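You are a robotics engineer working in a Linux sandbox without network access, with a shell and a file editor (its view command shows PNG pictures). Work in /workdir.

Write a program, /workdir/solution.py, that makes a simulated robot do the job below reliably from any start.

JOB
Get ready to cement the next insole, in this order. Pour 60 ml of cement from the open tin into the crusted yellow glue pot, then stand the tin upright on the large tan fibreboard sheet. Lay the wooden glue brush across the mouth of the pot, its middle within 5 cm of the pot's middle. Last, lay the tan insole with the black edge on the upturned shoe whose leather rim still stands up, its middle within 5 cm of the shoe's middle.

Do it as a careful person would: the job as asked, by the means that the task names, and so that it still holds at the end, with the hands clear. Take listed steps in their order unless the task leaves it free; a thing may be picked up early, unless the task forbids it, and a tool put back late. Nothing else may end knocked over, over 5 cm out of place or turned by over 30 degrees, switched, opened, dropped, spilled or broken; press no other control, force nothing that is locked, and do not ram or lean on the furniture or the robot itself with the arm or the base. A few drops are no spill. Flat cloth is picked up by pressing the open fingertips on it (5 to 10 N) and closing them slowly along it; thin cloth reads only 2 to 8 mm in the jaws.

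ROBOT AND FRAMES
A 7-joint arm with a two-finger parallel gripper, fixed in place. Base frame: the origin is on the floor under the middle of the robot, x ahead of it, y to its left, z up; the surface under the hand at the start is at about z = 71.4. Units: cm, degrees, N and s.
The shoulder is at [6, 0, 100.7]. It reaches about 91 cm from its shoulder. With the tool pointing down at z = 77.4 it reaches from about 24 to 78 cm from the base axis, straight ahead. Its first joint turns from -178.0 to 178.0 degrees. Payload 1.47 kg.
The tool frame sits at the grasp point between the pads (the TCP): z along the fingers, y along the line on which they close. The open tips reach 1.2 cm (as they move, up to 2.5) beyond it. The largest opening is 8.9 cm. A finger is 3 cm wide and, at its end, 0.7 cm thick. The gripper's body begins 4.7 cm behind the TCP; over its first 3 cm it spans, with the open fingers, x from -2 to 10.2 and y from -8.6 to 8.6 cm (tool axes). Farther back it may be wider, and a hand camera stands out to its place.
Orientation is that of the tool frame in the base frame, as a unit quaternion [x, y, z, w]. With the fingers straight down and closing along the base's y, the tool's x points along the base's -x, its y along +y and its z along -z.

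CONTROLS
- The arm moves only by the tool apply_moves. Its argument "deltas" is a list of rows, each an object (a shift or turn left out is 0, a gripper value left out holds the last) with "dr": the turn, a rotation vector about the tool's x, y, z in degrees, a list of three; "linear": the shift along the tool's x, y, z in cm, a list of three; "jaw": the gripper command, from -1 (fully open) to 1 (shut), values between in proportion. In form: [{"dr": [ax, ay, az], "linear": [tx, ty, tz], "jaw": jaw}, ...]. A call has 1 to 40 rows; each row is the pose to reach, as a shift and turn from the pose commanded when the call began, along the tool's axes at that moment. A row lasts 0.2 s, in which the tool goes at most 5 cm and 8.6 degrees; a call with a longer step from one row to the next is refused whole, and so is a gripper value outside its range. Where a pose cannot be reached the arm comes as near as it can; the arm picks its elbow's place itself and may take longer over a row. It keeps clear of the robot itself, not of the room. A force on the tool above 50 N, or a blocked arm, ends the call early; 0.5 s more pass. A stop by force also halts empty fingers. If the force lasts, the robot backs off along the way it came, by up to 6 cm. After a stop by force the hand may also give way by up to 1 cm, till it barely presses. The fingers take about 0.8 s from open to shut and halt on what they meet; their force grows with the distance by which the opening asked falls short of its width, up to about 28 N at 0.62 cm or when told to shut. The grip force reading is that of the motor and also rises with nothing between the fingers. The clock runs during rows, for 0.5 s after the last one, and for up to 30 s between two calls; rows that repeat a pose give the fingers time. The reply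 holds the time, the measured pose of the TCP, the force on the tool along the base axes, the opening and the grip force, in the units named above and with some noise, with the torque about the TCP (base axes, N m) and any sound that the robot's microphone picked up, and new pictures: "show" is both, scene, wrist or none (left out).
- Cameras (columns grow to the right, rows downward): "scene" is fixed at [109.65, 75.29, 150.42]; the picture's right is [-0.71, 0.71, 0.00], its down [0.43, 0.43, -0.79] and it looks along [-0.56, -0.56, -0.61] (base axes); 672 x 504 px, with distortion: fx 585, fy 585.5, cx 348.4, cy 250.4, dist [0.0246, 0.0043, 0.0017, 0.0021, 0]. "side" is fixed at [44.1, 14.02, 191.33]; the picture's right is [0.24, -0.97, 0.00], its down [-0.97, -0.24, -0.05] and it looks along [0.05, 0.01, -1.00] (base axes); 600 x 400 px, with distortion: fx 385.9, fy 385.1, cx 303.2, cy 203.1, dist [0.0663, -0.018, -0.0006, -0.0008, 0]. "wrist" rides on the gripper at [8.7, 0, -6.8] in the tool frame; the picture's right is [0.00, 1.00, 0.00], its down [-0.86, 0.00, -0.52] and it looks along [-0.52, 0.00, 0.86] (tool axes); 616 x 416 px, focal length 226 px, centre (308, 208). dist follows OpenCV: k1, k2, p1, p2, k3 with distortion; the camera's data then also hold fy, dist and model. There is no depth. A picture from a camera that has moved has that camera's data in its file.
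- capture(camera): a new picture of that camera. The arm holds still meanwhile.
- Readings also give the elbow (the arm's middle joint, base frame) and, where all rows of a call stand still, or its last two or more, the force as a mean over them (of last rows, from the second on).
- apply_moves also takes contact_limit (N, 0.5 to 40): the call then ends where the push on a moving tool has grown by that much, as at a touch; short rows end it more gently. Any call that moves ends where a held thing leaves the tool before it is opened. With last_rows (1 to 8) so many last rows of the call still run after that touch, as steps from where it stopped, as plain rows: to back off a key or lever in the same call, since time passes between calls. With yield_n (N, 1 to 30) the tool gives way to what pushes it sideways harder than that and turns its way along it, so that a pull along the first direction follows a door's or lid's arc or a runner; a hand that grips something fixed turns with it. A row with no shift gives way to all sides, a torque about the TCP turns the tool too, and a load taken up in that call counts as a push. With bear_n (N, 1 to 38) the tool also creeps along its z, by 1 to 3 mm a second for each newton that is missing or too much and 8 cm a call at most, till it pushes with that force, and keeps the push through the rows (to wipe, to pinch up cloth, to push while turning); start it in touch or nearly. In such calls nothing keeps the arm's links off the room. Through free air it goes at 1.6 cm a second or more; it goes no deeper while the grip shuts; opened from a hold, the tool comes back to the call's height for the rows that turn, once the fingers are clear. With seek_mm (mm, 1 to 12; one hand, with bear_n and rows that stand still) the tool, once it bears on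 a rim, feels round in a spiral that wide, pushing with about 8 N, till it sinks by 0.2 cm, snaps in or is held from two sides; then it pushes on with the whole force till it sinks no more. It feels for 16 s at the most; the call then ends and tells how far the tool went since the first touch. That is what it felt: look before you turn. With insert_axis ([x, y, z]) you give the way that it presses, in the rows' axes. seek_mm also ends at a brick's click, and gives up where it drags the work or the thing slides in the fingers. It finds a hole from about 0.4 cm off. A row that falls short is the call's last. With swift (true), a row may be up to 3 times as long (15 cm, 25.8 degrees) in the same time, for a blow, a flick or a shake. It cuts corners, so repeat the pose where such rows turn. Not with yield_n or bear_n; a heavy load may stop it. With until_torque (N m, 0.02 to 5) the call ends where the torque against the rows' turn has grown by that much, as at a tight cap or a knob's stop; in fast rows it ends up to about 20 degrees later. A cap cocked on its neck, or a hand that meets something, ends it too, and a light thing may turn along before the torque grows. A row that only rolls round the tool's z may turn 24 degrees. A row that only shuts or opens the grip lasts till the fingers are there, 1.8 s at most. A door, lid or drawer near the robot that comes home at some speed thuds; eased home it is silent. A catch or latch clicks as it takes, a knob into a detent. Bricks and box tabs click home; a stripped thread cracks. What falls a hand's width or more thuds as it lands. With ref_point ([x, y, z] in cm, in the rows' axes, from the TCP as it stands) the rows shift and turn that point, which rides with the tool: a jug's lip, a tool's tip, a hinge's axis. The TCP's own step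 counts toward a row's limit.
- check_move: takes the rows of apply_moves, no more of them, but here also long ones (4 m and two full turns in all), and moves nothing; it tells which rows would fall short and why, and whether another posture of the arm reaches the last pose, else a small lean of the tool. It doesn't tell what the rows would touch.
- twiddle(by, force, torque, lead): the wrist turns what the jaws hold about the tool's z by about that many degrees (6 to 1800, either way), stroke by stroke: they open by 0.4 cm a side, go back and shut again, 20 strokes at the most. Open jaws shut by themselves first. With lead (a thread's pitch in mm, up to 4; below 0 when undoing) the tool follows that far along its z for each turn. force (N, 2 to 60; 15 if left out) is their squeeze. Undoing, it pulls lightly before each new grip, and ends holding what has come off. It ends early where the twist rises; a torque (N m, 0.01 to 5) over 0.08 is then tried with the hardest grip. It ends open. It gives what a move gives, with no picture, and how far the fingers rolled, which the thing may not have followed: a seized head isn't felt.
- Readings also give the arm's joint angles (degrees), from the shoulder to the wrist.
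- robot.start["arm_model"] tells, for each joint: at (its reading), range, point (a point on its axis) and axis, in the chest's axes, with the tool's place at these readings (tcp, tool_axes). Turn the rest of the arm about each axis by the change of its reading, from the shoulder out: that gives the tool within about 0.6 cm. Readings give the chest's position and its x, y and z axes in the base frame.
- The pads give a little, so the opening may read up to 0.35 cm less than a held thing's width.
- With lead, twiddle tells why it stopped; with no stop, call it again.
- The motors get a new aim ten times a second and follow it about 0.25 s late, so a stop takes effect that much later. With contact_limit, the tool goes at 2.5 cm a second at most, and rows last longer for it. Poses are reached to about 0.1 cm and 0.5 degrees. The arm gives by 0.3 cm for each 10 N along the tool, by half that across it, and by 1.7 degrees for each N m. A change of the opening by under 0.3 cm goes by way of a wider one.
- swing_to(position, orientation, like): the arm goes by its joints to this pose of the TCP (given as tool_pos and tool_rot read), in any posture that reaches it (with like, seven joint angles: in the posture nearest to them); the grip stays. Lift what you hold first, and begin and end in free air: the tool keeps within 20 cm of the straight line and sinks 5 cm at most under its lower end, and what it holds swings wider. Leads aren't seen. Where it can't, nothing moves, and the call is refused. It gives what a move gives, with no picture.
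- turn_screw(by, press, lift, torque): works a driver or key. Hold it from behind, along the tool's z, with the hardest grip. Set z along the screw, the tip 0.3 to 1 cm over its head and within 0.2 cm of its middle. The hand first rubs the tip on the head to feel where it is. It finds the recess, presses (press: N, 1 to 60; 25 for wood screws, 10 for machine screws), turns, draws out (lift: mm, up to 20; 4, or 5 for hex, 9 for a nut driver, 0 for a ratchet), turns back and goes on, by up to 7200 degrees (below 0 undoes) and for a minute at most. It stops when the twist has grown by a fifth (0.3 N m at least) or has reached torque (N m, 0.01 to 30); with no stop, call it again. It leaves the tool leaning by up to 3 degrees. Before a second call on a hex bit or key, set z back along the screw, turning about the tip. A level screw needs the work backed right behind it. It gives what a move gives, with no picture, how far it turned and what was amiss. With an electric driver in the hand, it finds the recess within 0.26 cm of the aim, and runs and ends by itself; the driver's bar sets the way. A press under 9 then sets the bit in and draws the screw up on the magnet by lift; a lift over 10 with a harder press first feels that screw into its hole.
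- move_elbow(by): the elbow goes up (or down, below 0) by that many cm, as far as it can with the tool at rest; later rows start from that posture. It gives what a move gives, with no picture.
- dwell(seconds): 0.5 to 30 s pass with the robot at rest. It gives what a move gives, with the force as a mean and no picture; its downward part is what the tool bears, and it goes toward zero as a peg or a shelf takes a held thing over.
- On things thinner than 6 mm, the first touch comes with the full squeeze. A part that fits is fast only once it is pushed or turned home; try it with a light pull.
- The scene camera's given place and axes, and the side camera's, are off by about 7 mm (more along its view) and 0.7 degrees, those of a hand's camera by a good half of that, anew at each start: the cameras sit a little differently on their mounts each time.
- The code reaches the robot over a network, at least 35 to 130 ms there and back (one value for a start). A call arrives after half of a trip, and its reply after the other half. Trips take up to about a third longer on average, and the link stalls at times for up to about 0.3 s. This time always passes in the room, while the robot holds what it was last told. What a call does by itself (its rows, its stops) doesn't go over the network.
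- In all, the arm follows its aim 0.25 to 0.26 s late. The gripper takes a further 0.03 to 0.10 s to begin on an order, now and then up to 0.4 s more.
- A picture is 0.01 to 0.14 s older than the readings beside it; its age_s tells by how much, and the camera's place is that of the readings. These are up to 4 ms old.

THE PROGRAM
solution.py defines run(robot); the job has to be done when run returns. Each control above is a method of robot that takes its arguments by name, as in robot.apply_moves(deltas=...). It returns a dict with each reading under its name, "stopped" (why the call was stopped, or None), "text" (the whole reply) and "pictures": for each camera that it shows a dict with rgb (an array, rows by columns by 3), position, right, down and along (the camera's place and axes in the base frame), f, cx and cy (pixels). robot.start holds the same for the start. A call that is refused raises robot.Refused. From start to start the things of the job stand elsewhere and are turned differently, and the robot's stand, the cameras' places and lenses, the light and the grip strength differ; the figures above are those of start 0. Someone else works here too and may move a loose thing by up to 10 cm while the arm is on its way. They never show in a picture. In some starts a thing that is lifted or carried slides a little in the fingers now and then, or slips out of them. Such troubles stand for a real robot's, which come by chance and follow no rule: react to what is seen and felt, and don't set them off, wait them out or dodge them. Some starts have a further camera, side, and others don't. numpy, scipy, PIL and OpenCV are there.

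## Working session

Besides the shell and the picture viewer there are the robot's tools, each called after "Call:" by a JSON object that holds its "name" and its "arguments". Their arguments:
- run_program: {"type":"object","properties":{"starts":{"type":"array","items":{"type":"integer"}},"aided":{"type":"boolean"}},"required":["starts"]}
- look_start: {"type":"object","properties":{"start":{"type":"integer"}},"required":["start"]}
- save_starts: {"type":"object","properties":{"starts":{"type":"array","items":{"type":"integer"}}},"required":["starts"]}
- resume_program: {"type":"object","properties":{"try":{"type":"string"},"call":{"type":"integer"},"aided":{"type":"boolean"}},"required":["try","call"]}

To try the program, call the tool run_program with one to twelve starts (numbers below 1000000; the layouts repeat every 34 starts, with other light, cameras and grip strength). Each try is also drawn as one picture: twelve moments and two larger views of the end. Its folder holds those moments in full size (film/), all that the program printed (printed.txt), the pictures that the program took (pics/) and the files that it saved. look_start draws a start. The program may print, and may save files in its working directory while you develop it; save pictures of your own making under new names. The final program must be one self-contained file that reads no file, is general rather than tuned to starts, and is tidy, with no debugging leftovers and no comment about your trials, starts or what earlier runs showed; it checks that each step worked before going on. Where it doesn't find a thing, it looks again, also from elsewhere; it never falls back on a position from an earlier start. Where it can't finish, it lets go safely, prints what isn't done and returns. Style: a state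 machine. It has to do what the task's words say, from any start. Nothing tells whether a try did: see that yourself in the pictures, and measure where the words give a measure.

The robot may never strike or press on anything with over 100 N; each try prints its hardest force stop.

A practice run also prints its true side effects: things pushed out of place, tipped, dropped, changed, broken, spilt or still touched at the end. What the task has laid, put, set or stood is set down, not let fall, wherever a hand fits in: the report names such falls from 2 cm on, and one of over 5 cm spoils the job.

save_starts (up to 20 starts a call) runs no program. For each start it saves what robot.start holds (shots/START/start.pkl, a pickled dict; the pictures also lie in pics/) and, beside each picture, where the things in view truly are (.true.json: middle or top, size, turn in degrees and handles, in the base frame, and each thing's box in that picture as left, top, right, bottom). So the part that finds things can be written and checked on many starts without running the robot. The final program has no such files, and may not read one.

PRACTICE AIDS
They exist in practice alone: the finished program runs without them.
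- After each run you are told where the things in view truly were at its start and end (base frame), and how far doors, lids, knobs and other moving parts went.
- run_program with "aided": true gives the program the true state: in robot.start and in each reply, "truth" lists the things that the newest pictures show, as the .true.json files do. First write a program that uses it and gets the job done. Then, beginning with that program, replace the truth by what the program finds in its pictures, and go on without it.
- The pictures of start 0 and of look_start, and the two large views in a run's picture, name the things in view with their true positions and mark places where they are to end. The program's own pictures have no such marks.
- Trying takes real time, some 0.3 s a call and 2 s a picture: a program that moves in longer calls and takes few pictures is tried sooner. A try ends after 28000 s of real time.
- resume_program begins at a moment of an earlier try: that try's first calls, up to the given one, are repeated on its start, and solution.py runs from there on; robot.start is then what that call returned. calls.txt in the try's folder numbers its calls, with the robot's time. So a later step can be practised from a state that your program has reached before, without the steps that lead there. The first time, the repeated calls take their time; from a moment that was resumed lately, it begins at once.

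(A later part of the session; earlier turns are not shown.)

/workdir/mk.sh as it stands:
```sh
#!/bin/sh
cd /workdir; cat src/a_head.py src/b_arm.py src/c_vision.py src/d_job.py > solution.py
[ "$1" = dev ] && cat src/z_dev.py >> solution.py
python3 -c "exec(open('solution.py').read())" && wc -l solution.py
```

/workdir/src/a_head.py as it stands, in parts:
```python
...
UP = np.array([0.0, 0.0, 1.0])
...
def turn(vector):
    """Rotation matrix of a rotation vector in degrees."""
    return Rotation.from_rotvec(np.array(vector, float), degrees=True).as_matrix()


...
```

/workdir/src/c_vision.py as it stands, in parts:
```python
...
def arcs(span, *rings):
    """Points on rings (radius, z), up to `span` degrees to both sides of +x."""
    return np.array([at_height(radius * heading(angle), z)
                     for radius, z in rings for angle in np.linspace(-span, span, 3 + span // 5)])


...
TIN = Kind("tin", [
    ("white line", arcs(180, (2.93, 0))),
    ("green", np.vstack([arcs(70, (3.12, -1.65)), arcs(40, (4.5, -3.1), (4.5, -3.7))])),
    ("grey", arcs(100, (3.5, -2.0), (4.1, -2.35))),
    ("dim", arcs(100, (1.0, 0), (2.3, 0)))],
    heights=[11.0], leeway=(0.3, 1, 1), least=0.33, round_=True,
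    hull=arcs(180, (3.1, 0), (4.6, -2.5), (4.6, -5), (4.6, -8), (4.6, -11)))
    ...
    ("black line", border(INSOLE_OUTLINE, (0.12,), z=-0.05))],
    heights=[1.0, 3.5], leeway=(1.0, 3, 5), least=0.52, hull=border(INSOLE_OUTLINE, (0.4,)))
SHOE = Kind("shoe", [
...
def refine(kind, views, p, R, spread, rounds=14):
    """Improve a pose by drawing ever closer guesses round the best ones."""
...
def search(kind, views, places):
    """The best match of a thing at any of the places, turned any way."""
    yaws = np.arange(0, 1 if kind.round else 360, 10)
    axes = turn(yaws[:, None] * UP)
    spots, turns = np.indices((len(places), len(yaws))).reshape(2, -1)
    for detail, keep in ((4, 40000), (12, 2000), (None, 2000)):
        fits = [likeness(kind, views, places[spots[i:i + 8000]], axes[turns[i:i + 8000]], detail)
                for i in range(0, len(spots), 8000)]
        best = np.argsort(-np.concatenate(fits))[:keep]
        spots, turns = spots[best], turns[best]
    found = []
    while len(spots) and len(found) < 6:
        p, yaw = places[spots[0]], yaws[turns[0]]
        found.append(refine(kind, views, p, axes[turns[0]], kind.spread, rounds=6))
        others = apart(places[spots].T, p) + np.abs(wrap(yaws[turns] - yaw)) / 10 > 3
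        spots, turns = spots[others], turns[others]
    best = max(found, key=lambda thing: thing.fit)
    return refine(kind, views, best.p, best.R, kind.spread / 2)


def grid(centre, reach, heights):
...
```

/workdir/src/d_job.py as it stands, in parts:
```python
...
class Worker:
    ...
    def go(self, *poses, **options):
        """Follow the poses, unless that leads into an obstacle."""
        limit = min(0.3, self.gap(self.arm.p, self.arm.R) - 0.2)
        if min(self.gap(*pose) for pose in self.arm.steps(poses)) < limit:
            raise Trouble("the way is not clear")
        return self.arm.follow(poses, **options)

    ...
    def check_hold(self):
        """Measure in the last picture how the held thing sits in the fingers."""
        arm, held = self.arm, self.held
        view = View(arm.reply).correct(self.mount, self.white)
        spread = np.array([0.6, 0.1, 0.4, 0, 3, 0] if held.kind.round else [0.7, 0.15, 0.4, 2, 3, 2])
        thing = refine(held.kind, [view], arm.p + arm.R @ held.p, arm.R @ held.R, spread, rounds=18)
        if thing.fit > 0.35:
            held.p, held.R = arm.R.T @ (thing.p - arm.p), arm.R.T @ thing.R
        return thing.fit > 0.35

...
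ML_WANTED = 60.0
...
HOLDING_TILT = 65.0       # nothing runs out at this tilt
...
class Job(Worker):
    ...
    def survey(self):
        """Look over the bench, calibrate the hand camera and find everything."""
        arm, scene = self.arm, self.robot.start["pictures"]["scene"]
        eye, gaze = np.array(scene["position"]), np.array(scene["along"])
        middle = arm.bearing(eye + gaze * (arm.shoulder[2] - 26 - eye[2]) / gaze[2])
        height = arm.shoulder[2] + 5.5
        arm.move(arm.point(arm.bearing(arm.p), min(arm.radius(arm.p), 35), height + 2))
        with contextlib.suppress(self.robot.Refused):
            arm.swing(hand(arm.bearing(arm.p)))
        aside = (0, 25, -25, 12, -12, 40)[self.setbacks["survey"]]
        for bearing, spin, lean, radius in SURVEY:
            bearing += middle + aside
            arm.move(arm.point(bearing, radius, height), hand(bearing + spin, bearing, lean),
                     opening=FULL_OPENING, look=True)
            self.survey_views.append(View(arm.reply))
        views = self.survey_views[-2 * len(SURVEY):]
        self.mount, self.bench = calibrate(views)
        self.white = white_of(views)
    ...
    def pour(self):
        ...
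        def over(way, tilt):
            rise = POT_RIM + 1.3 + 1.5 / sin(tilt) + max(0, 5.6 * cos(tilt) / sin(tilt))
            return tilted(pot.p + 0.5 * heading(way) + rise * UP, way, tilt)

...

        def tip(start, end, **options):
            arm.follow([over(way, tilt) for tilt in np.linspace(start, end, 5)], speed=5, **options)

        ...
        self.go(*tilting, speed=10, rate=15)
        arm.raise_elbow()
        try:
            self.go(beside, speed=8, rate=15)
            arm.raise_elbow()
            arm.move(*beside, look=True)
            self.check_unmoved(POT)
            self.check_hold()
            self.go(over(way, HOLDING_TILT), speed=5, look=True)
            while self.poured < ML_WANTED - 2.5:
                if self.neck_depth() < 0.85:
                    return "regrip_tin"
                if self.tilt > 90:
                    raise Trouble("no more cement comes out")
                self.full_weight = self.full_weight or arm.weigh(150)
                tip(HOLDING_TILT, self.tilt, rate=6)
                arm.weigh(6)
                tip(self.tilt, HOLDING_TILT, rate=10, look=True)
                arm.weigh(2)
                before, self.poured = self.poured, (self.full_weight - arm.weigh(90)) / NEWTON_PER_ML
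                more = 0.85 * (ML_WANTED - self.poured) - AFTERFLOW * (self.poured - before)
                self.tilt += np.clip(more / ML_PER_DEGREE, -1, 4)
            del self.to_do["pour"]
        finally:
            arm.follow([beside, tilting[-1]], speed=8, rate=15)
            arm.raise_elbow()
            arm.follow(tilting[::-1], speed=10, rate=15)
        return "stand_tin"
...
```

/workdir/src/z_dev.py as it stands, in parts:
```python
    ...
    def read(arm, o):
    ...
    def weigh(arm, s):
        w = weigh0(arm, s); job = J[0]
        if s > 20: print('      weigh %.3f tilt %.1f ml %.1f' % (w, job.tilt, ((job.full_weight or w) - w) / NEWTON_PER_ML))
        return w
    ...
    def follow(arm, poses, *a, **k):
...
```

```bash
cd /workdir; python3 - <<'E'
import re
def sub(f,a,b):
    s=open(f).read(); assert s.count(a)==1,(f,a,s.count(a)); open(f,'w').write(s.replace(a,b))
v='src/c_vision.py'; j='src/d_job.py'
sub(v,'''    ("white line", arcs(180, (2.93, 0))),
''','''    ("white line", arcs(180, (2.93, 0))),
    ("edge", arcs(180, (2.93, 0))),
''')
sub(v,'least=0.33, round_','least=0.41, round_')
sub(v,'least=0.52, hull','least=0.49, hull')
sub(v,'''    best = max(found, key=lambda thing: thing.fit)
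    return refine''','''    best = max(found, key=lambda thing: thing.fit)
    reverse = refine(kind, views, best.p, best.R @ turn(180 * UP), kind.spread, rounds=6)
    best = max(best, reverse, key=lambda thing: thing.fit)
    return refine''')
sub(j,'[0.6, 0.1, 0.4, 0, 3, 0] if','[0.1, 0.1, 0.6, 0, 0, 0] if')
sub(j,'''        if thing.fit > 0.35:
            held.p, held.R = arm.R.T @ (thing.p - arm.p), arm.R.T @ thing.R
        return thing.fit > 0.35''','''        seen = thing.fit > 0.33
        if seen:
            held.p, held.R = arm.R.T @ (thing.p - arm.p), arm.R.T @ thing.R
        return seen''')
sub(j,'(0, 25, -25, 12, -12, 40)','(0, -15, 10, -30, 25, -8)')
sub(j,'''            self.go(over(way, HOLDING_TILT), speed=5, look=True)
            while self.poured < ML_WANTED - 2.5:
''','''            while self.poured < ML_WANTED - 2.5:
                self.go(over(way, HOLDING_TILT), speed=5, look=True)
''')
sub(j,'arm.weigh(150)','arm.weigh(180)')
sub(j,'arm.weigh(90)','arm.weigh(120)')
sub(j,'tip(self.tilt, HOLDING_TILT, rate=10, look=True)','tip(self.tilt, HOLDING_TILT, rate=10)')
sub(j,'''        def tip(start, end, **options):
            arm.follow([over(way, tilt) for tilt in np.linspace(start, end, 5)], speed=5, **options)''','''        def tip(start, end, rate):
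            arm.follow([over(way, tilt) for tilt in np.linspace(start, end, 5)], speed=5, rate=rate)''')
E
./mk.sh dev; time OMP_NUM_THREADS=1 OPENBLAS_NUM_THREADS=1 J=2 python3 dev/surv.py "[TIN]" 020
```

```text
1140 solution.py
020_start116 tin 0.56/0.34
020_start123 tin 0.53/0.32
020_start204 tin 0.49/0.35
020_start205 tin 0.48/0.32
020_start213 tin 0.51/0.34
020_start216 tin 0.55/0.31
020_start217 tin 0.56/0.33
020_start237 tin 0.59/0.33
real	0m30.768s
user	0m58.320s
sys	0m0.985s
```

Call:
{"name": "run_program", "arguments": {"starts": [204,213,217,123,127,128,129,130,131,132,133,134], "aided": true}}

```text
start 204: the program ran to its end; ended at 214 s after 63 calls; force stops 0; side effects: cement tin is still touched; picture: runs/021_start204/film.png
truly, at the start (base frame, cm): cement tin middle [45.3, -17.8, 77.5], turned 23.0 degrees; yellow glue pot middle [47.4, 38.3, 75.3], turned -120.0 degrees; tan fibreboard sheet middle [49.5, 55.6, 72.1], turned -90.0 degrees; glue brush middle [40.9, 4.4, 72.4], turned -90.0 degrees; leather-backed tan insole middle [56.6, 10.0, 75.3], turned -75.0 degrees; cemented black shoe middle [80.0, -7.0, 78.4], turned 90.0 degrees; fibreboard chip middle [48.1, -6.6, 72.1], turned -90.0 degrees; left stove knob middle [15.7, -33.9, 81.5], turned to 0.0 degrees (shut 0.0, open 150.0); lasting pincers middle [59.7, -11.9, 72.7], turned 82.0 degrees; fibreboard sliver middle [51.7, -0.1, 72.1], turned -90.0 degrees; lasting pincers handle middle [61.1, -10.6, 72.6], turned to 3.9 degrees (shut 0.0, open 32.0)
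truly, at the end (base frame, cm): cement tin middle [40.2, 31.1, 89.6], turned 89.0 degrees; yellow glue pot middle [47.4, 38.3, 75.3], turned -120.0 degrees; tan fibreboard sheet middle [49.5, 55.6, 72.1], turned -90.0 degrees; glue brush middle [40.9, 4.4, 72.4], turned -90.0 degrees; leather-backed tan insole middle [56.6, 10.0, 75.3], turned -75.0 degrees; cemented black shoe middle [80.0, -7.0, 78.4], turned 90.0 degrees; blue lighter middle [46.8, 26.5, 72.5], turned -70.0 degrees; clear plastic bag middle [53.8, 32.3, 73.2]; lighter button middle [47.4, 23.1, 72.6], slid to -0.0 (shut 0.0, open 0.4); taupe leather offcut middle [63.0, 37.6, 72.2], turned -90.0 degrees; black 28 cm right-foot rubber sole middle [60.5, 15.2, 74.6], turned -36.0 degrees; black 28 cm right-foot rubber sole middle [61.6, 17.5, 73.0], turned -34.0 degrees; curved fibreboard strip middle [45.3, 10.4, 72.2], turned -90.0 degrees; black leather vamp middle [66.0, 28.0, 72.1], turned -90.0 degrees; wide fibreboard strip middle [55.3, 11.8, 72.1], turned -90.0 degrees; pink foam offcut middle [66.6, 37.7, 72.1], turned -90.0 degrees
truly, parts that move: left stove knob turns from 0 (shut) to 150 (open) degrees: 0 at the start, 0 to 0 on the way, 0 at the end; lasting pincers handle turns from 0 (shut) to 32 (open) degrees: 3.9 at the start, 3.9 to 3.9 on the way, 3.9 at the end; lighter button slides from 0 (shut) to 4 (open) mm: -0 at the start, -0 to -0 on the way, -0 at the end; cemented shoe right side margin turns from 0 (shut) to 72 (open) degrees: 72 at the start, 72 to 72 on the way, 72 at the end; cemented shoe right toe margin turns from 0 (shut) to 72 (open) degrees: 72 at the start, 72 to 72 on the way, 72 at the end; tack pulling nippers handle turns from 0 (shut) to 32 (open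) degrees: 4 at the start, 4 to 4 on the way, 4 at the end; cemented shoe right quarter margin turns from 0 (shut) to 72 (open) degrees: 72 at the start, 72 to 72 on the way, 72 at the end; cemented shoe right heel corner margin turns from 0 (shut) to 72 (open) degrees: 72 at the start, 72 to 72 on the way, 72 at the end

start 213: the program ran to its end; ended at 356 s after 102 calls; force stops 0; side effects: none; picture: runs/021_start213/film.png
truly, at the start (base frame, cm): cement tin middle [54.3, 9.1, 77.5], turned 10.0 degrees; yellow glue pot middle [13.5, 53.5, 75.3], turned -75.0 degrees; tan fibreboard sheet middle [2.7, 67.3, 72.1], turned -45.0 degrees; glue brush middle [32.9, 24.9, 72.4], turned -45.0 degrees; leather-backed tan insole middle [40.0, 40.1, 75.3], turned -30.0 degrees; cemented black shoe middle [68.5, 44.6, 78.4], turned 135.0 degrees; cemented shoe right toe margin middle [58.4, 50.0, 83.9], turned to 72.0 degrees (shut 0.0, open 72.0); plain tan insole middle [40.5, 41.4, 74.3], turned -57.0 degrees; black 28 cm right-foot rubber sole middle [39.1, 46.5, 74.6], turned 9.0 degrees; cemented shoe right side margin middle [62.2, 45.4, 83.8], turned to 72.0 degrees (shut 0.0, open 72.0); packet of tacks middle [40.1, 36.0, 72.3], turned -17.0 degrees; cemented shoe toe tip margin middle [58.5, 54.3, 83.9], turned to 72.0 degrees (shut 0.0, open 72.0); wide fibreboard strip middle [37.8, 40.3, 72.1], turned -45.0 degrees; curved fibreboard strip middle [31.7, 32.3, 72.2], turned -45.0 degrees; black 28 cm right-foot rubber sole middle [38.2, 48.9, 73.0], turned 11.0 degrees; fibreboard sliver middle [43.7, 29.4, 72.1], turned -45.0 degrees
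truly, at the end (base frame, cm): cement tin middle [2.8, 67.1, 77.7], turned -88.0 degrees; yellow glue pot middle [13.5, 53.5, 75.3], turned -75.0 degrees; tan fibreboard sheet middle [2.7, 67.3, 72.1], turned -45.0 degrees; glue brush middle [12.0, 53.6, 79.0], turned -3.0 degrees; leather-backed tan insole middle [68.5, 45.2, 84.9], turned 135.0 degrees; cemented black shoe middle [68.5, 44.6, 78.4], turned 135.0 degrees; cemented shoe right side margin middle [62.2, 45.4, 83.8], turned to 72.0 degrees (shut 0.0, open 72.0); cemented shoe right waist margin middle [68.2, 41.6, 83.6], turned to 67.7 degrees (shut 0.0, open 72.0); cemented shoe right toe margin middle [58.4, 50.0, 83.9], turned to 72.0 degrees (shut 0.0, open 72.0); cemented shoe right quarter margin middle [72.5, 36.6, 83.6], turned to 72.0 degrees (shut 0.0, open 72.0); cemented shoe left waist margin middle [72.3, 45.6, 83.6], turned to 72.0 degrees (shut 0.0, open 72.0); cemented shoe left side margin middle [67.9, 51.1, 83.8], turned to 71.0 degrees (shut 0.0, open 72.0); cemented shoe toe tip margin middle [58.5, 54.2, 83.9], turned to 72.0 degrees (shut 0.0, open 72.0); cemented shoe right heel corner margin middle [75.7, 34.0, 83.6], turned to 72.0 degrees (shut 0.0, open 72.0); cemented shoe left quarter margin middle [76.7, 40.8, 83.6], turned to 72.3 degrees (shut 0.0, open 72.0); cemented shoe heel back margin middle [78.4, 34.7, 83.6], turned to 72.0 degrees (shut 0.0, open 72.0)
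truly, parts that move: cemented shoe right toe margin turns from 0 (shut) to 72 (open) degrees: 72 at the start, 72 to 72 on the way, 72 at the end; cemented shoe right side margin turns from 0 (shut) to 72 (open) degrees: 72 at the start, 72 to 72 on the way, 72 at the end; cemented shoe toe tip margin turns from 0 (shut) to 72 (open) degrees: 72 at the start, 72 to 72 on the way, 72 at the end; lighter button slides from 0 (shut) to 4 (open) mm: -0 at the start, -0 to -0 on the way, -0 at the end; lasting pincers handle turns from 0 (shut) to 32 (open) degrees: 3.9 at the start, 3.9 to 3.9 on the way, 3.9 at the end; left stove knob turns from 0 (shut) to 150 (open) degrees: 0 at the start, 0 to 0 on the way, 0 at the end; tack pulling nippers handle turns from 0 (shut) to 32 (open) degrees: 4 at the start, 4 to 4 on the way, 4 at the end; cemented shoe right quarter margin turns from 0 (shut) to 72 (open) degrees: 72 at the start, 72 to 72 on the way, 72 at the end

start 217: the program ran to its end; ended at 357 s after 102 calls; force stops 0; side effects: none; picture: runs/021_start217/film.png
truly, at the start (base frame, cm): cement tin middle [56.6, 10.7, 77.5], turned -149.0 degrees; yellow glue pot middle [13.5, 53.5, 75.3], turned -75.0 degrees; tan fibreboard sheet middle [2.7, 67.3, 72.1], turned -45.0 degrees; glue brush middle [32.9, 24.9, 72.4], turned -45.0 degrees; leather-backed tan insole middle [40.0, 40.1, 75.3], turned -30.0 degrees; cemented black shoe middle [68.5, 44.6, 78.4], turned 135.0 degrees; red wire end middle [15.8, 45.7, 72.1], turned -45.0 degrees; blue lighter middle [21.4, 44.8, 72.5], turned -25.0 degrees
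truly, at the end (base frame, cm): cement tin middle [2.7, 67.3, 77.7], turned 108.0 degrees; yellow glue pot middle [13.5, 53.5, 75.3], turned -75.0 degrees; tan fibreboard sheet middle [2.7, 67.3, 72.1], turned -45.0 degrees; glue brush middle [12.7, 53.6, 79.0], turned -4.0 degrees; leather-backed tan insole middle [68.8, 45.3, 84.9], turned 134.0 degrees; cemented black shoe middle [68.5, 44.6, 78.4], turned 135.0 degrees; cemented shoe right side margin middle [62.2, 45.4, 83.8], turned to 72.0 degrees (shut 0.0, open 72.0); cemented shoe right waist margin middle [68.2, 41.5, 83.6], turned to 73.2 degrees (shut 0.0, open 72.0); cemented shoe right toe margin middle [58.4, 50.0, 83.9], turned to 72.0 degrees (shut 0.0, open 72.0); cemented shoe right quarter margin middle [72.5, 36.6, 83.6], turned to 72.0 degrees (shut 0.0, open 72.0); cemented shoe left waist margin middle [72.3, 45.6, 83.6], turned to 72.0 degrees (shut 0.0, open 72.0); cemented shoe left side margin middle [67.9, 51.1, 83.8], turned to 72.2 degrees (shut 0.0, open 72.0); cemented shoe toe tip margin middle [58.5, 54.2, 83.9], turned to 72.0 degrees (shut 0.0, open 72.0); cemented shoe left toe margin middle [62.8, 54.3, 83.9], turned to 68.7 degrees (shut 0.0, open 72.0); cemented shoe right heel corner margin middle [75.7, 34.0, 83.6], turned to 72.0 degrees (shut 0.0, open 72.0); cemented shoe left quarter margin middle [76.7, 40.8, 83.6], turned to 72.0 degrees (shut 0.0, open 72.0)
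truly, parts that move: lighter button slides from 0 (shut) to 4 (open) mm: -0 at the start, -0 to -0 on the way, -0 at the end; cemented shoe right side margin turns from 0 (shut) to 72 (open) degrees: 72 at the start, 72 to 72 on the way, 72 at the end; lasting pincers handle turns from 0 (shut) to 32 (open) degrees: 3.9 at the start, 3.9 to 3.9 on the way, 3.9 at the end; left stove knob turns from 0 (shut) to 150 (open) degrees: 0 at the start, 0 to 0 on the way, 0 at the end; tack pulling nippers handle turns from 0 (shut) to 32 (open) degrees: 4 at the start, 4 to 4 on the way, 4 at the end; cemented shoe right heel corner margin turns from 0 (shut) to 72 (open) degrees: 72 at the start, 72 to 72 on the way, 72 at the end; cemented shoe heel back margin turns from 0 (shut) to 72 (open) degrees: 72 at the start, 72 to 72 on the way, 72 at the end; cemented shoe right quarter margin turns from 0 (shut) to 72 (open) degrees: 72 at the start, 72 to 72 on the way, 72 at the end

start 123: the program ran to its end; ended at 819 s after 97 calls; force stops 0; side effects: none; picture: runs/021_start123/film.png
truly, at the start (base frame, cm): cement tin middle [52.0, -8.9, 77.5], turned -20.0 degrees; yellow glue pot middle [52.5, 43.3, 75.3], turned -120.0 degrees; tan fibreboard sheet middle [54.5, 60.6, 72.1], turned -90.0 degrees; glue brush middle [45.9, 9.4, 72.4], turned -90.0 degrees; leather-backed tan insole middle [61.6, 15.0, 75.3], turned -75.0 degrees; cemented black shoe middle [85.0, -2.0, 78.4], turned 90.0 degrees; red wire end middle [48.5, 36.1, 72.1], turned -90.0 degrees; blue lighter middle [51.8, 31.5, 72.5], turned -70.0 degrees
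truly, at the end (base frame, cm): cement tin middle [52.7, 58.0, 77.7], turned -142.0 degrees; yellow glue pot middle [52.5, 43.3, 75.3], turned -120.0 degrees; tan fibreboard sheet middle [54.5, 60.6, 72.1], turned -90.0 degrees; glue brush middle [52.1, 43.7, 79.0], turned -48.0 degrees; leather-backed tan insole middle [85.2, -2.3, 84.9], turned 88.0 degrees; cemented black shoe middle [85.0, -2.0, 78.4], turned 90.0 degrees; cemented shoe right side margin middle [81.1, 3.1, 83.8], turned to 71.8 degrees (shut 0.0, open 72.0); cemented shoe right waist margin middle [82.6, -3.9, 83.6], turned to 69.1 degrees (shut 0.0, open 72.0); cemented shoe right quarter margin middle [82.2, -10.4, 83.6], turned to 72.0 degrees (shut 0.0, open 72.0); cemented shoe right toe margin middle [81.7, 9.0, 83.9], turned to 72.0 degrees (shut 0.0, open 72.0); cemented shoe left waist margin middle [88.3, -3.9, 83.6], turned to 72.0 degrees (shut 0.0, open 72.0); cemented shoe right heel corner margin middle [82.6, -14.5, 83.6], turned to 71.5 degrees (shut 0.0, open 72.0); cemented shoe left side margin middle [89.1, 3.1, 83.8], turned to 69.4 degrees (shut 0.0, open 72.0); cemented shoe left quarter margin middle [88.0, -10.4, 83.6], turned to 72.0 degrees (shut 0.0, open 72.0); cemented shoe toe tip margin middle [84.7, 11.9, 83.9], turned to 72.0 degrees (shut 0.0, open 72.0); cemented shoe left toe margin middle [87.8, 9.0, 83.9], turned to 71.9 degrees (shut 0.0, open 72.0)
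truly, parts that move: lighter button slides from 0 (shut) to 4 (open) mm: -0 at the start, -0 to -0 on the way, -0 at the end; lasting pincers handle turns from 0 (shut) to 32 (open) degrees: 3.9 at the start, 3.9 to 3.9 on the way, 3.9 at the end; left stove knob turns from 0 (shut) to 150 (open) degrees: 0 at the start, 0 to 0 on the way, 0 at the end; tack pulling nippers handle turns from 0 (shut) to 32 (open) degrees: 4 at the start, 4 to 4 on the way, 4 at the end; cemented shoe right quarter margin turns from 0 (shut) to 72 (open) degrees: 72 at the start, 72 to 72 on the way, 72 at the end; cemented shoe right heel corner margin turns from 0 (shut) to 72 (open) degrees: 72 at the start, 71.5 to 72 on the way, 71.5 at the end; cemented shoe right waist margin turns from 0 (shut) to 72 (open) degrees: 72 at the start, 69.1 to 72 on the way, 69.1 at the end; cemented shoe right side margin turns from 0 (shut) to 72 (open) degrees: 72 at the start, 71.8 to 72 on the way, 71.8 at the end

start 127: the program ran to its end; ended at 822 s after 97 calls; force stops 0; side effects: none; picture: runs/021_start127/film.png
truly, at the start (base frame, cm): cement tin middle [51.5, -17.6, 77.5], turned -64.0 degrees; yellow glue pot middle [52.5, 43.3, 75.3], turned -120.0 degrees; tan fibreboard sheet middle [54.5, 60.6, 72.1], turned -90.0 degrees; glue brush middle [45.9, 9.4, 72.4], turned -90.0 degrees; leather-backed tan insole middle [61.6, 15.0, 75.3], turned -75.0 degrees; cemented black shoe middle [85.0, -2.0, 78.4], turned 90.0 degrees; left stove knob middle [20.7, -28.9, 81.5], turned to 0.0 degrees (shut 0.0, open 150.0); fibreboard chip middle [53.1, -1.6, 72.1], turned -90.0 degrees; fibreboard sliver middle [56.7, 4.9, 72.1], turned -90.0 degrees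; lasting pincers middle [64.7, -6.9, 72.7], turned 82.0 degrees; short fibreboard strip middle [61.7, 4.3, 72.1], turned -90.0 degrees; curved fibreboard strip middle [50.3, 15.4, 72.2], turned -90.0 degrees; lasting pincers handle middle [66.1, -5.7, 72.6], turned to 3.9 degrees (shut 0.0, open 32.0); packet of tacks middle [58.8, 12.0, 72.3], turned -62.0 degrees
truly, at the end (base frame, cm): cement tin middle [52.8, 58.4, 77.7], turned -172.0 degrees; yellow glue pot middle [52.5, 43.3, 75.3], turned -120.0 degrees; tan fibreboard sheet middle [54.5, 60.6, 72.1], turned -90.0 degrees; glue brush middle [51.4, 44.4, 79.0], turned -46.0 degrees; leather-backed tan insole middle [84.8, -2.2, 84.3], turned 92.0 degrees; cemented black shoe middle [85.0, -2.0, 78.4], turned 90.0 degrees; cemented shoe right side margin middle [81.1, 3.1, 83.8], turned to 71.9 degrees (shut 0.0, open 72.0); cemented shoe right waist margin middle [82.6, -3.9, 83.6], turned to 69.6 degrees (shut 0.0, open 72.0); cemented shoe right quarter margin middle [82.2, -10.4, 83.6], turned to 72.0 degrees (shut 0.0, open 72.0); cemented shoe right toe margin middle [81.7, 9.0, 83.9], turned to 72.0 degrees (shut 0.0, open 72.0); cemented shoe left waist margin middle [88.3, -3.9, 83.6], turned to 72.0 degrees (shut 0.0, open 72.0); cemented shoe right heel corner margin middle [82.6, -14.5, 83.6], turned to 71.7 degrees (shut 0.0, open 72.0); cemented shoe left side margin middle [89.2, 3.1, 83.8], turned to 73.3 degrees (shut 0.0, open 72.0); cemented shoe left quarter margin middle [88.0, -10.4, 83.6], turned to 72.7 degrees (shut 0.0, open 72.0); cemented shoe toe tip margin middle [84.7, 11.9, 83.9], turned to 72.0 degrees (shut 0.0, open 72.0); cemented shoe left toe margin middle [87.8,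 9.0, 83.9], turned to 71.9 degrees (shut 0.0, open 72.0)
truly, parts that move: left stove knob turns from 0 (shut) to 150 (open) degrees: 0 at the start, 0 to 0 on the way, 0 at the end; lasting pincers handle turns from 0 (shut) to 32 (open) degrees: 3.9 at the start, 3.9 to 3.9 on the way, 3.9 at the end; lighter button slides from 0 (shut) to 4 (open) mm: -0 at the start, -0 to -0 on the way, -0 at the end; cemented shoe right side margin turns from 0 (shut) to 72 (open) degrees: 72 at the start, 71.9 to 72 on the way, 71.9 at the end; tack pulling nippers handle turns from 0 (shut) to 32 (open) degrees: 4 at the start, 4 to 4 on the way, 4 at the end; cemented shoe right heel corner margin turns from 0 (shut) to 72 (open) degrees: 72 at the start, 71.7 to 72 on the way, 71.7 at the end; cemented shoe right quarter margin turns from 0 (shut) to 72 (open) degrees: 72 at the start, 72 to 72 on the way, 72 at the end; cemented shoe heel back margin turns from 0 (shut) to 72 (open) degrees: 72 at the start, 72 to 72 on the way, 72 at the end

start 128: the program ran to its end; ended at 827 s after 97 calls; force stops 0; side effects: none; picture: runs/021_start128/film.png
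truly, at the start (base frame, cm): cement tin middle [52.2, -17.0, 77.5], turned 5.0 degrees; yellow glue pot middle [52.5, 43.3, 75.3], turned -120.0 degrees; tan fibreboard sheet middle [54.5, 60.6, 72.1], turned -90.0 degrees; glue brush middle [45.9, 9.4, 72.4], turned -90.0 degrees; leather-backed tan insole middle [61.6, 15.0, 75.3], turned -75.0 degrees; cemented black shoe middle [85.0, -2.0, 78.4], turned 90.0 degrees; curved fibreboard strip middle [50.3, 15.4, 72.2], turned -90.0 degrees; lighter button middle [52.4, 28.1, 72.6], slid to -0.0 (shut 0.0, open 0.4); bent red copper wire middle [55.4, 24.5, 72.3], turned -89.0 degrees; blue lighter middle [51.8, 31.5, 72.5], turned -70.0 degrees; red wire end middle [48.5, 36.1, 72.1], turned -90.0 degrees; black 28 cm right-foot rubber sole middle [65.5, 20.2, 74.6], turned -36.0 degrees; packet of tacks middle [58.8, 12.0, 72.3], turned -62.0 degrees; plain tan insole middle [62.9, 15.6, 74.3], turned -102.0 degrees; wide fibreboard strip middle [60.3, 16.7, 72.1], turned -90.0 degrees; fibreboard sliver middle [56.7, 4.9, 72.1], turned -90.0 degrees
truly, at the end (base frame, cm): cement tin middle [52.7, 57.9, 77.7], turned -102.0 degrees; yellow glue pot middle [52.5, 43.3, 75.3], turned -120.0 degrees; tan fibreboard sheet middle [54.5, 60.6, 72.1], turned -90.0 degrees; glue brush middle [52.2, 43.7, 79.0], turned -47.0 degrees; leather-backed tan insole middle [85.4, -2.2, 84.9], turned 88.0 degrees; cemented black shoe middle [85.0, -2.0, 78.4], turned 90.0 degrees; cemented shoe right side margin middle [81.1, 3.1, 83.8], turned to 72.4 degrees (shut 0.0, open 72.0); cemented shoe right waist margin middle [82.6, -3.9, 83.6], turned to 69.4 degrees (shut 0.0, open 72.0); cemented shoe right quarter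 margin middle [82.2, -10.4, 83.6], turned to 72.9 degrees (shut 0.0, open 72.0); cemented shoe right toe margin middle [81.7, 9.0, 83.9], turned to 72.0 degrees (shut 0.0, open 72.0); cemented shoe left waist margin middle [88.3, -3.9, 83.6], turned to 72.0 degrees (shut 0.0, open 72.0); cemented shoe right heel corner margin middle [82.6, -14.5, 83.6], turned to 72.0 degrees (shut 0.0, open 72.0); cemented shoe left side margin middle [89.2, 3.1, 83.8], turned to 71.4 degrees (shut 0.0, open 72.0); cemented shoe left quarter margin middle [88.0, -10.4, 83.6], turned to 72.2 degrees (shut 0.0, open 72.0); cemented shoe toe tip margin middle [84.7, 11.9, 83.9], turned to 72.0 degrees (shut 0.0, open 72.0); cemented shoe heel back margin middle [85.0, -16.0, 83.6], turned to 72.0 degrees (shut 0.0, open 72.0)
truly, parts that move: lighter button slides from 0 (shut) to 4 (open) mm: -0 at the start, -0 to -0 on the way, -0 at the end; lasting pincers handle turns from 0 (shut) to 32 (open) degrees: 3.9 at the start, 3.9 to 3.9 on the way, 3.9 at the end; cemented shoe right side margin turns from 0 (shut) to 72 (open) degrees: 72 at the start, 72 to 72.4 on the way, 72.4 at the end; left stove knob turns from 0 (shut) to 150 (open) degrees: 0 at the start, 0 to 0 on the way, 0 at the end; tack pulling nippers handle turns from 0 (shut) to 32 (open) degrees: 4 at the start, 4 to 4 on the way, 4 at the end; cemented shoe right heel corner margin turns from 0 (shut) to 72 (open) degrees: 72 at the start, 72 to 72 on the way, 72 at the end; cemented shoe right quarter margin turns from 0 (shut) to 72 (open) degrees: 72 at the start, 72 to 72.9 on the way, 72.9 at the end; cemented shoe heel back margin turns from 0 (shut) to 72 (open) degrees: 72 at the start, 72 to 72 on the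 way, 72 at the end

start 129: the program ran to its end; ended at 821 s after 95 calls; force stops 0; side effects: none; picture: runs/021_start129/film.png
truly, at the start (base frame, cm): cement tin middle [49.7, -11.0, 77.5], turned -141.0 degrees; yellow glue pot middle [52.5, 48.3, 75.3], turned -120.0 degrees; tan fibreboard sheet middle [54.5, 65.6, 72.1], turned -90.0 degrees; glue brush middle [45.9, 14.4, 72.4], turned -90.0 degrees; leather-backed tan insole middle [61.6, 20.0, 75.3], turned -75.0 degrees; cemented black shoe middle [85.0, 3.0, 78.4], turned 90.0 degrees; curved fibreboard strip middle [50.3, 20.4, 72.2], turned -90.0 degrees; lighter button middle [52.4, 33.1, 72.6], slid to -0.0 (shut 0.0, open 0.4); bent red copper wire middle [55.4, 29.5, 72.3], turned -89.0 degrees; blue lighter middle [51.8, 36.5, 72.5], turned -70.0 degrees; red wire end middle [48.5, 41.1, 72.1], turned -90.0 degrees; packet of tacks middle [58.8, 17.0, 72.3], turned -62.0 degrees; plain tan insole middle [62.9, 20.6, 74.3], turned -102.0 degrees; black 28 cm right-foot rubber sole middle [65.5, 25.2, 74.6], turned -36.0 degrees; wide fibreboard strip middle [60.3, 21.7, 72.1], turned -90.0 degrees; fibreboard sliver middle [56.7, 9.9, 72.1], turned -90.0 degrees
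truly, at the end (base frame, cm): cement tin middle [51.9, 62.3, 77.7], turned 113.0 degrees; yellow glue pot middle [52.5, 48.3, 75.3], turned -120.0 degrees; tan fibreboard sheet middle [54.5, 65.6, 72.1], turned -90.0 degrees; glue brush middle [51.7, 49.1, 79.0], turned -50.0 degrees; leather-backed tan insole middle [84.9, 2.9, 84.2], turned 90.0 degrees; cemented black shoe middle [85.0, 3.0, 78.4], turned 90.0 degrees; cemented shoe right side margin middle [81.1, 8.1, 83.8], turned to 72.1 degrees (shut 0.0, open 72.0); cemented shoe right waist margin middle [82.6, 1.1, 83.6], turned to 70.1 degrees (shut 0.0, open 72.0); cemented shoe right quarter margin middle [82.2, -5.4, 83.6], turned to 72.0 degrees (shut 0.0, open 72.0); cemented shoe right toe margin middle [81.7, 14.0, 83.9], turned to 72.0 degrees (shut 0.0, open 72.0); cemented shoe right heel corner margin middle [82.6, -9.5, 83.6], turned to 72.0 degrees (shut 0.0, open 72.0); cemented shoe left waist margin middle [88.3, 1.1, 83.6], turned to 72.0 degrees (shut 0.0, open 72.0); cemented shoe left quarter margin middle [88.1, -5.4, 83.6], turned to 72.8 degrees (shut 0.0, open 72.0); cemented shoe left side margin middle [89.2, 8.1, 83.8], turned to 72.0 degrees (shut 0.0, open 72.0); cemented shoe heel back margin middle [85.0, -11.0, 83.6], turned to 72.0 degrees (shut 0.0, open 72.0); cemented shoe toe tip margin middle [84.7, 16.9, 83.9], turned to 72.0 degrees (shut 0.0, open 72.0)
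truly, parts that move: lighter button slides from 0 (shut) to 4 (open) mm: -0 at the start, -0 to -0 on the way, -0 at the end; lasting pincers handle turns from 0 (shut) to 32 (open) degrees: 3.9 at the start, 3.9 to 3.9 on the way, 3.9 at the end; cemented shoe right side margin turns from 0 (shut) to 72 (open) degrees: 72 at the start, 72 to 72.1 on the way, 72.1 at the end; left stove knob turns from 0 (shut) to 150 (open) degrees: 0 at the start, 0 to 0 on the way, 0 at the end; tack pulling nippers handle turns from 0 (shut) to 32 (open) degrees: 4 at the start, 4 to 4 on the way, 4 at the end; cemented shoe right heel corner margin turns from 0 (shut) to 72 (open) degrees: 72 at the start, 72 to 72 on the way, 72 at the end; cemented shoe right quarter margin turns from 0 (shut) to 72 (open) degrees: 72 at the start, 72 to 72 on the way, 72 at the end; cemented shoe heel back margin turns from 0 (shut) to 72 (open) degrees: 72 at the start, 72 to 72 on the way, 72 at the end

start 130: the program ran to its end; ended at 833 s after 97 calls; force stops 0; side effects: none; picture: runs/021_start130/film.png
truly, at the start (base frame, cm): cement tin middle [50.9, -11.9, 77.5], turned -89.0 degrees; yellow glue pot middle [52.5, 48.3, 75.3], turned -120.0 degrees; tan fibreboard sheet middle [54.5, 65.6, 72.1], turned -90.0 degrees; glue brush middle [45.9, 14.4, 72.4], turned -90.0 degrees; leather-backed tan insole middle [61.6, 20.0, 75.3], turned -75.0 degrees; cemented black shoe middle [85.0, 3.0, 78.4], turned 90.0 degrees; red wire end middle [48.5, 41.1, 72.1], turned -90.0 degrees; blue lighter middle [51.8, 36.5, 72.5], turned -70.0 degrees; lighter button middle [52.4, 33.1, 72.6], slid to -0.0 (shut 0.0, open 0.4); curved fibreboard strip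 middle [50.3, 20.4, 72.2], turned -90.0 degrees; bent red copper wire middle [55.4, 29.5, 72.3], turned -89.0 degrees; clear plastic bag middle [58.9, 42.2, 73.2]
truly, at the end (base frame, cm): cement tin middle [52.1, 62.3, 77.7], turned 160.0 degrees; yellow glue pot middle [52.5, 48.3, 75.3], turned -120.0 degrees; tan fibreboard sheet middle [54.5, 65.5, 72.1], turned -90.0 degrees; glue brush middle [51.6, 49.2, 79.0], turned -50.0 degrees; leather-backed tan insole middle [84.9, 3.0, 84.5], turned 92.0 degrees; cemented black shoe middle [85.0, 3.0, 78.4], turned 90.0 degrees; cemented shoe right side margin middle [81.1, 8.1, 83.8], turned to 73.5 degrees (shut 0.0, open 72.0); cemented shoe right waist margin middle [82.6, 1.1, 83.6], turned to 72.0 degrees (shut 0.0, open 72.0); cemented shoe right quarter margin middle [82.2, -5.4, 83.6], turned to 72.0 degrees (shut 0.0, open 72.0); cemented shoe right toe margin middle [81.7, 14.0, 83.9], turned to 72.0 degrees (shut 0.0, open 72.0); cemented shoe right heel corner margin middle [82.6, -9.5, 83.6], turned to 72.0 degrees (shut 0.0, open 72.0); cemented shoe left waist margin middle [88.3, 1.1, 83.6], turned to 72.0 degrees (shut 0.0, open 72.0); cemented shoe left side margin middle [89.2, 8.1, 83.8], turned to 72.0 degrees (shut 0.0, open 72.0); cemented shoe left quarter margin middle [88.0, -5.4, 83.6], turned to 70.8 degrees (shut 0.0, open 72.0); cemented shoe heel back margin middle [85.0, -11.0, 83.6], turned to 72.0 degrees (shut 0.0, open 72.0); cemented shoe toe tip margin middle [84.7, 16.9, 83.9], turned to 72.0 degrees (shut 0.0, open 72.0)
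truly, parts that move: lighter button slides from 0 (shut) to 4 (open) mm: -0 at the start, -0 to -0 on the way, -0 at the end; lasting pincers handle turns from 0 (shut) to 32 (open) degrees: 3.9 at the start, 3.9 to 3.9 on the way, 3.9 at the end; cemented shoe right side margin turns from 0 (shut) to 72 (open) degrees: 72 at the start, 72 to 73.5 on the way, 73.5 at the end; left stove knob turns from 0 (shut) to 150 (open) degrees: 0 at the start, 0 to 0 on the way, 0 at the end; tack pulling nippers handle turns from 0 (shut) to 32 (open) degrees: 4 at the start, 4 to 4 on the way, 4 at the end; cemented shoe right heel corner margin turns from 0 (shut) to 72 (open) degrees: 72 at the start, 72 to 72 on the way, 72 at the end; cemented shoe right quarter margin turns from 0 (shut) to 72 (open) degrees: 72 at the start, 72 to 72 on the way, 72 at the end; cemented shoe heel back margin turns from 0 (shut) to 72 (open) degrees: 72 at the start, 72 to 72 on the way, 72 at the end

start 131: the program ran to its end; ended at 829 s after 95 calls; force stops 0; side effects: none; picture: runs/021_start131/film.png
truly, at the start (base frame, cm): cement tin middle [46.0, -3.2, 77.5], turned -83.0 degrees; yellow glue pot middle [47.5, 48.3, 75.3], turned -120.0 degrees; tan fibreboard sheet middle [49.5, 65.6, 72.1], turned -90.0 degrees; glue brush middle [40.9, 14.4, 72.4], turned -90.0 degrees; leather-backed tan insole middle [56.6, 20.0, 75.3], turned -75.0 degrees; cemented black shoe middle [80.0, 3.0, 78.4], turned 90.0 degrees; fibreboard chip middle [48.1, 3.4, 72.1], turned -90.0 degrees; tack pulling nippers middle [53.0, -28.8, 72.7], turned 95.0 degrees; tack pulling nippers handle middle [54.2, -27.3, 72.6], turned to 4.0 degrees (shut 0.0, open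 32.0); lasting pincers middle [59.7, -1.9, 72.7], turned 82.0 degrees; lasting pincers handle middle [61.1, -0.7, 72.6], turned to 3.9 degrees (shut 0.0, open 32.0); cemented shoe right heel corner margin middle [77.6, -9.5, 83.6], turned to 72.0 degrees (shut 0.0, open 72.0); cemented shoe right quarter margin middle [77.2, -5.4, 83.6], turned to 72.0 degrees (shut 0.0, open 72.0); fibreboard sliver middle [51.7, 9.9, 72.1], turned -90.0 degrees; left stove knob middle [15.7, -23.9, 81.5], turned to 0.0 degrees (shut 0.0, open 150.0); short fibreboard strip middle [56.7, 9.3, 72.1], turned -90.0 degrees
truly, at the end (base frame, cm): cement tin middle [48.1, 61.9, 77.7], turned 138.0 degrees; yellow glue pot middle [47.5, 48.3, 75.3], turned -120.0 degrees; tan fibreboard sheet middle [49.5, 65.6, 72.1], turned -90.0 degrees; glue brush middle [46.8, 49.0, 79.0], turned -46.0 degrees; leather-backed tan insole middle [79.9, 3.0, 84.2], turned 92.0 degrees; cemented black shoe middle [80.0, 3.0, 78.4], turned 90.0 degrees; cemented shoe right side margin middle [76.1, 8.1, 83.8], turned to 72.2 degrees (shut 0.0, open 72.0); cemented shoe right waist margin middle [77.6, 1.1, 83.6], turned to 69.8 degrees (shut 0.0, open 72.0); cemented shoe right quarter margin middle [77.2, -5.4, 83.6], turned to 70.5 degrees (shut 0.0, open 72.0); cemented shoe right toe margin middle [76.7, 14.0, 83.9], turned to 72.0 degrees (shut 0.0, open 72.0); cemented shoe right heel corner margin middle [77.6, -9.5, 83.6], turned to 72.0 degrees (shut 0.0, open 72.0); cemented shoe left waist margin middle [83.3, 1.1, 83.6], turned to 72.0 degrees (shut 0.0, open 72.0); cemented shoe left side margin middle [84.2, 8.1, 83.8], turned to 72.0 degrees (shut 0.0, open 72.0); cemented shoe left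 quarter margin middle [83.0, -5.4, 83.6], turned to 72.4 degrees (shut 0.0, open 72.0); cemented shoe heel back margin middle [80.0, -11.0, 83.6], turned to 72.0 degrees (shut 0.0, open 72.0); cemented shoe toe tip margin middle [79.7, 17.0, 83.9], turned to 72.0 degrees (shut 0.0, open 72.0)
truly, parts that move: tack pulling nippers handle turns from 0 (shut) to 32 (open) degrees: 4 at the start, 4 to 4 on the way, 4 at the end; lasting pincers handle turns from 0 (shut) to 32 (open) degrees: 3.9 at the start, 3.9 to 3.9 on the way, 3.9 at the end; cemented shoe right heel corner margin turns from 0 (shut) to 72 (open) degrees: 72 at the start, 72 to 72 on the way, 72 at the end; cemented shoe right quarter margin turns from 0 (shut) to 72 (open) degrees: 72 at the start, 70.5 to 72 on the way, 70.5 at the end; left stove knob turns from 0 (shut) to 150 (open) degrees: 0 at the start, 0 to 0 on the way, 0 at the end; lighter button slides from 0 (shut) to 4 (open) mm: -0 at the start, -0 to -0 on the way, -0 at the end; cemented shoe right side margin turns from 0 (shut) to 72 (open) degrees: 72 at the start, 72 to 72.2 on the way, 72.2 at the end; cemented shoe right toe margin turns from 0 (shut) to 72 (open) degrees: 72 at the start, 72 to 72 on the way, 72 at the end

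start 132: the program ran to its end; ended at 690 s after 86 calls; force stops 0; side effects: none; picture: runs/021_start132/film.png
truly, at the start (base frame, cm): cement tin middle [44.8, -16.6, 77.5], turned -50.0 degrees; yellow glue pot middle [47.4, 43.3, 75.3], turned -120.0 degrees; tan fibreboard sheet middle [49.5, 60.6, 72.1], turned -90.0 degrees; glue brush middle [40.9, 9.4, 72.4], turned -90.0 degrees; leather-backed tan insole middle [56.6, 15.0, 75.3], turned -75.0 degrees; cemented black shoe middle [80.0, -2.0, 78.4], turned 90.0 degrees; lighter button middle [47.4, 28.1, 72.6], slid to -0.0 (shut 0.0, open 0.4); blue lighter middle [46.8, 31.5, 72.5], turned -70.0 degrees; bent red copper wire middle [50.4, 24.5, 72.3], turned -89.0 degrees; curved fibreboard strip middle [45.3, 15.4, 72.2], turned -90.0 degrees; red wire end middle [43.5, 36.1, 72.1], turned -90.0 degrees; black 28 cm right-foot rubber sole middle [60.5, 20.2, 74.6], turned -36.0 degrees; plain tan insole middle [57.9, 15.7, 74.3], turned -102.0 degrees; clear plastic bag middle [53.8, 37.3, 73.2]; wide fibreboard strip middle [55.3, 16.8, 72.1], turned -90.0 degrees; packet of tacks middle [53.8, 12.0, 72.3], turned -62.0 degrees
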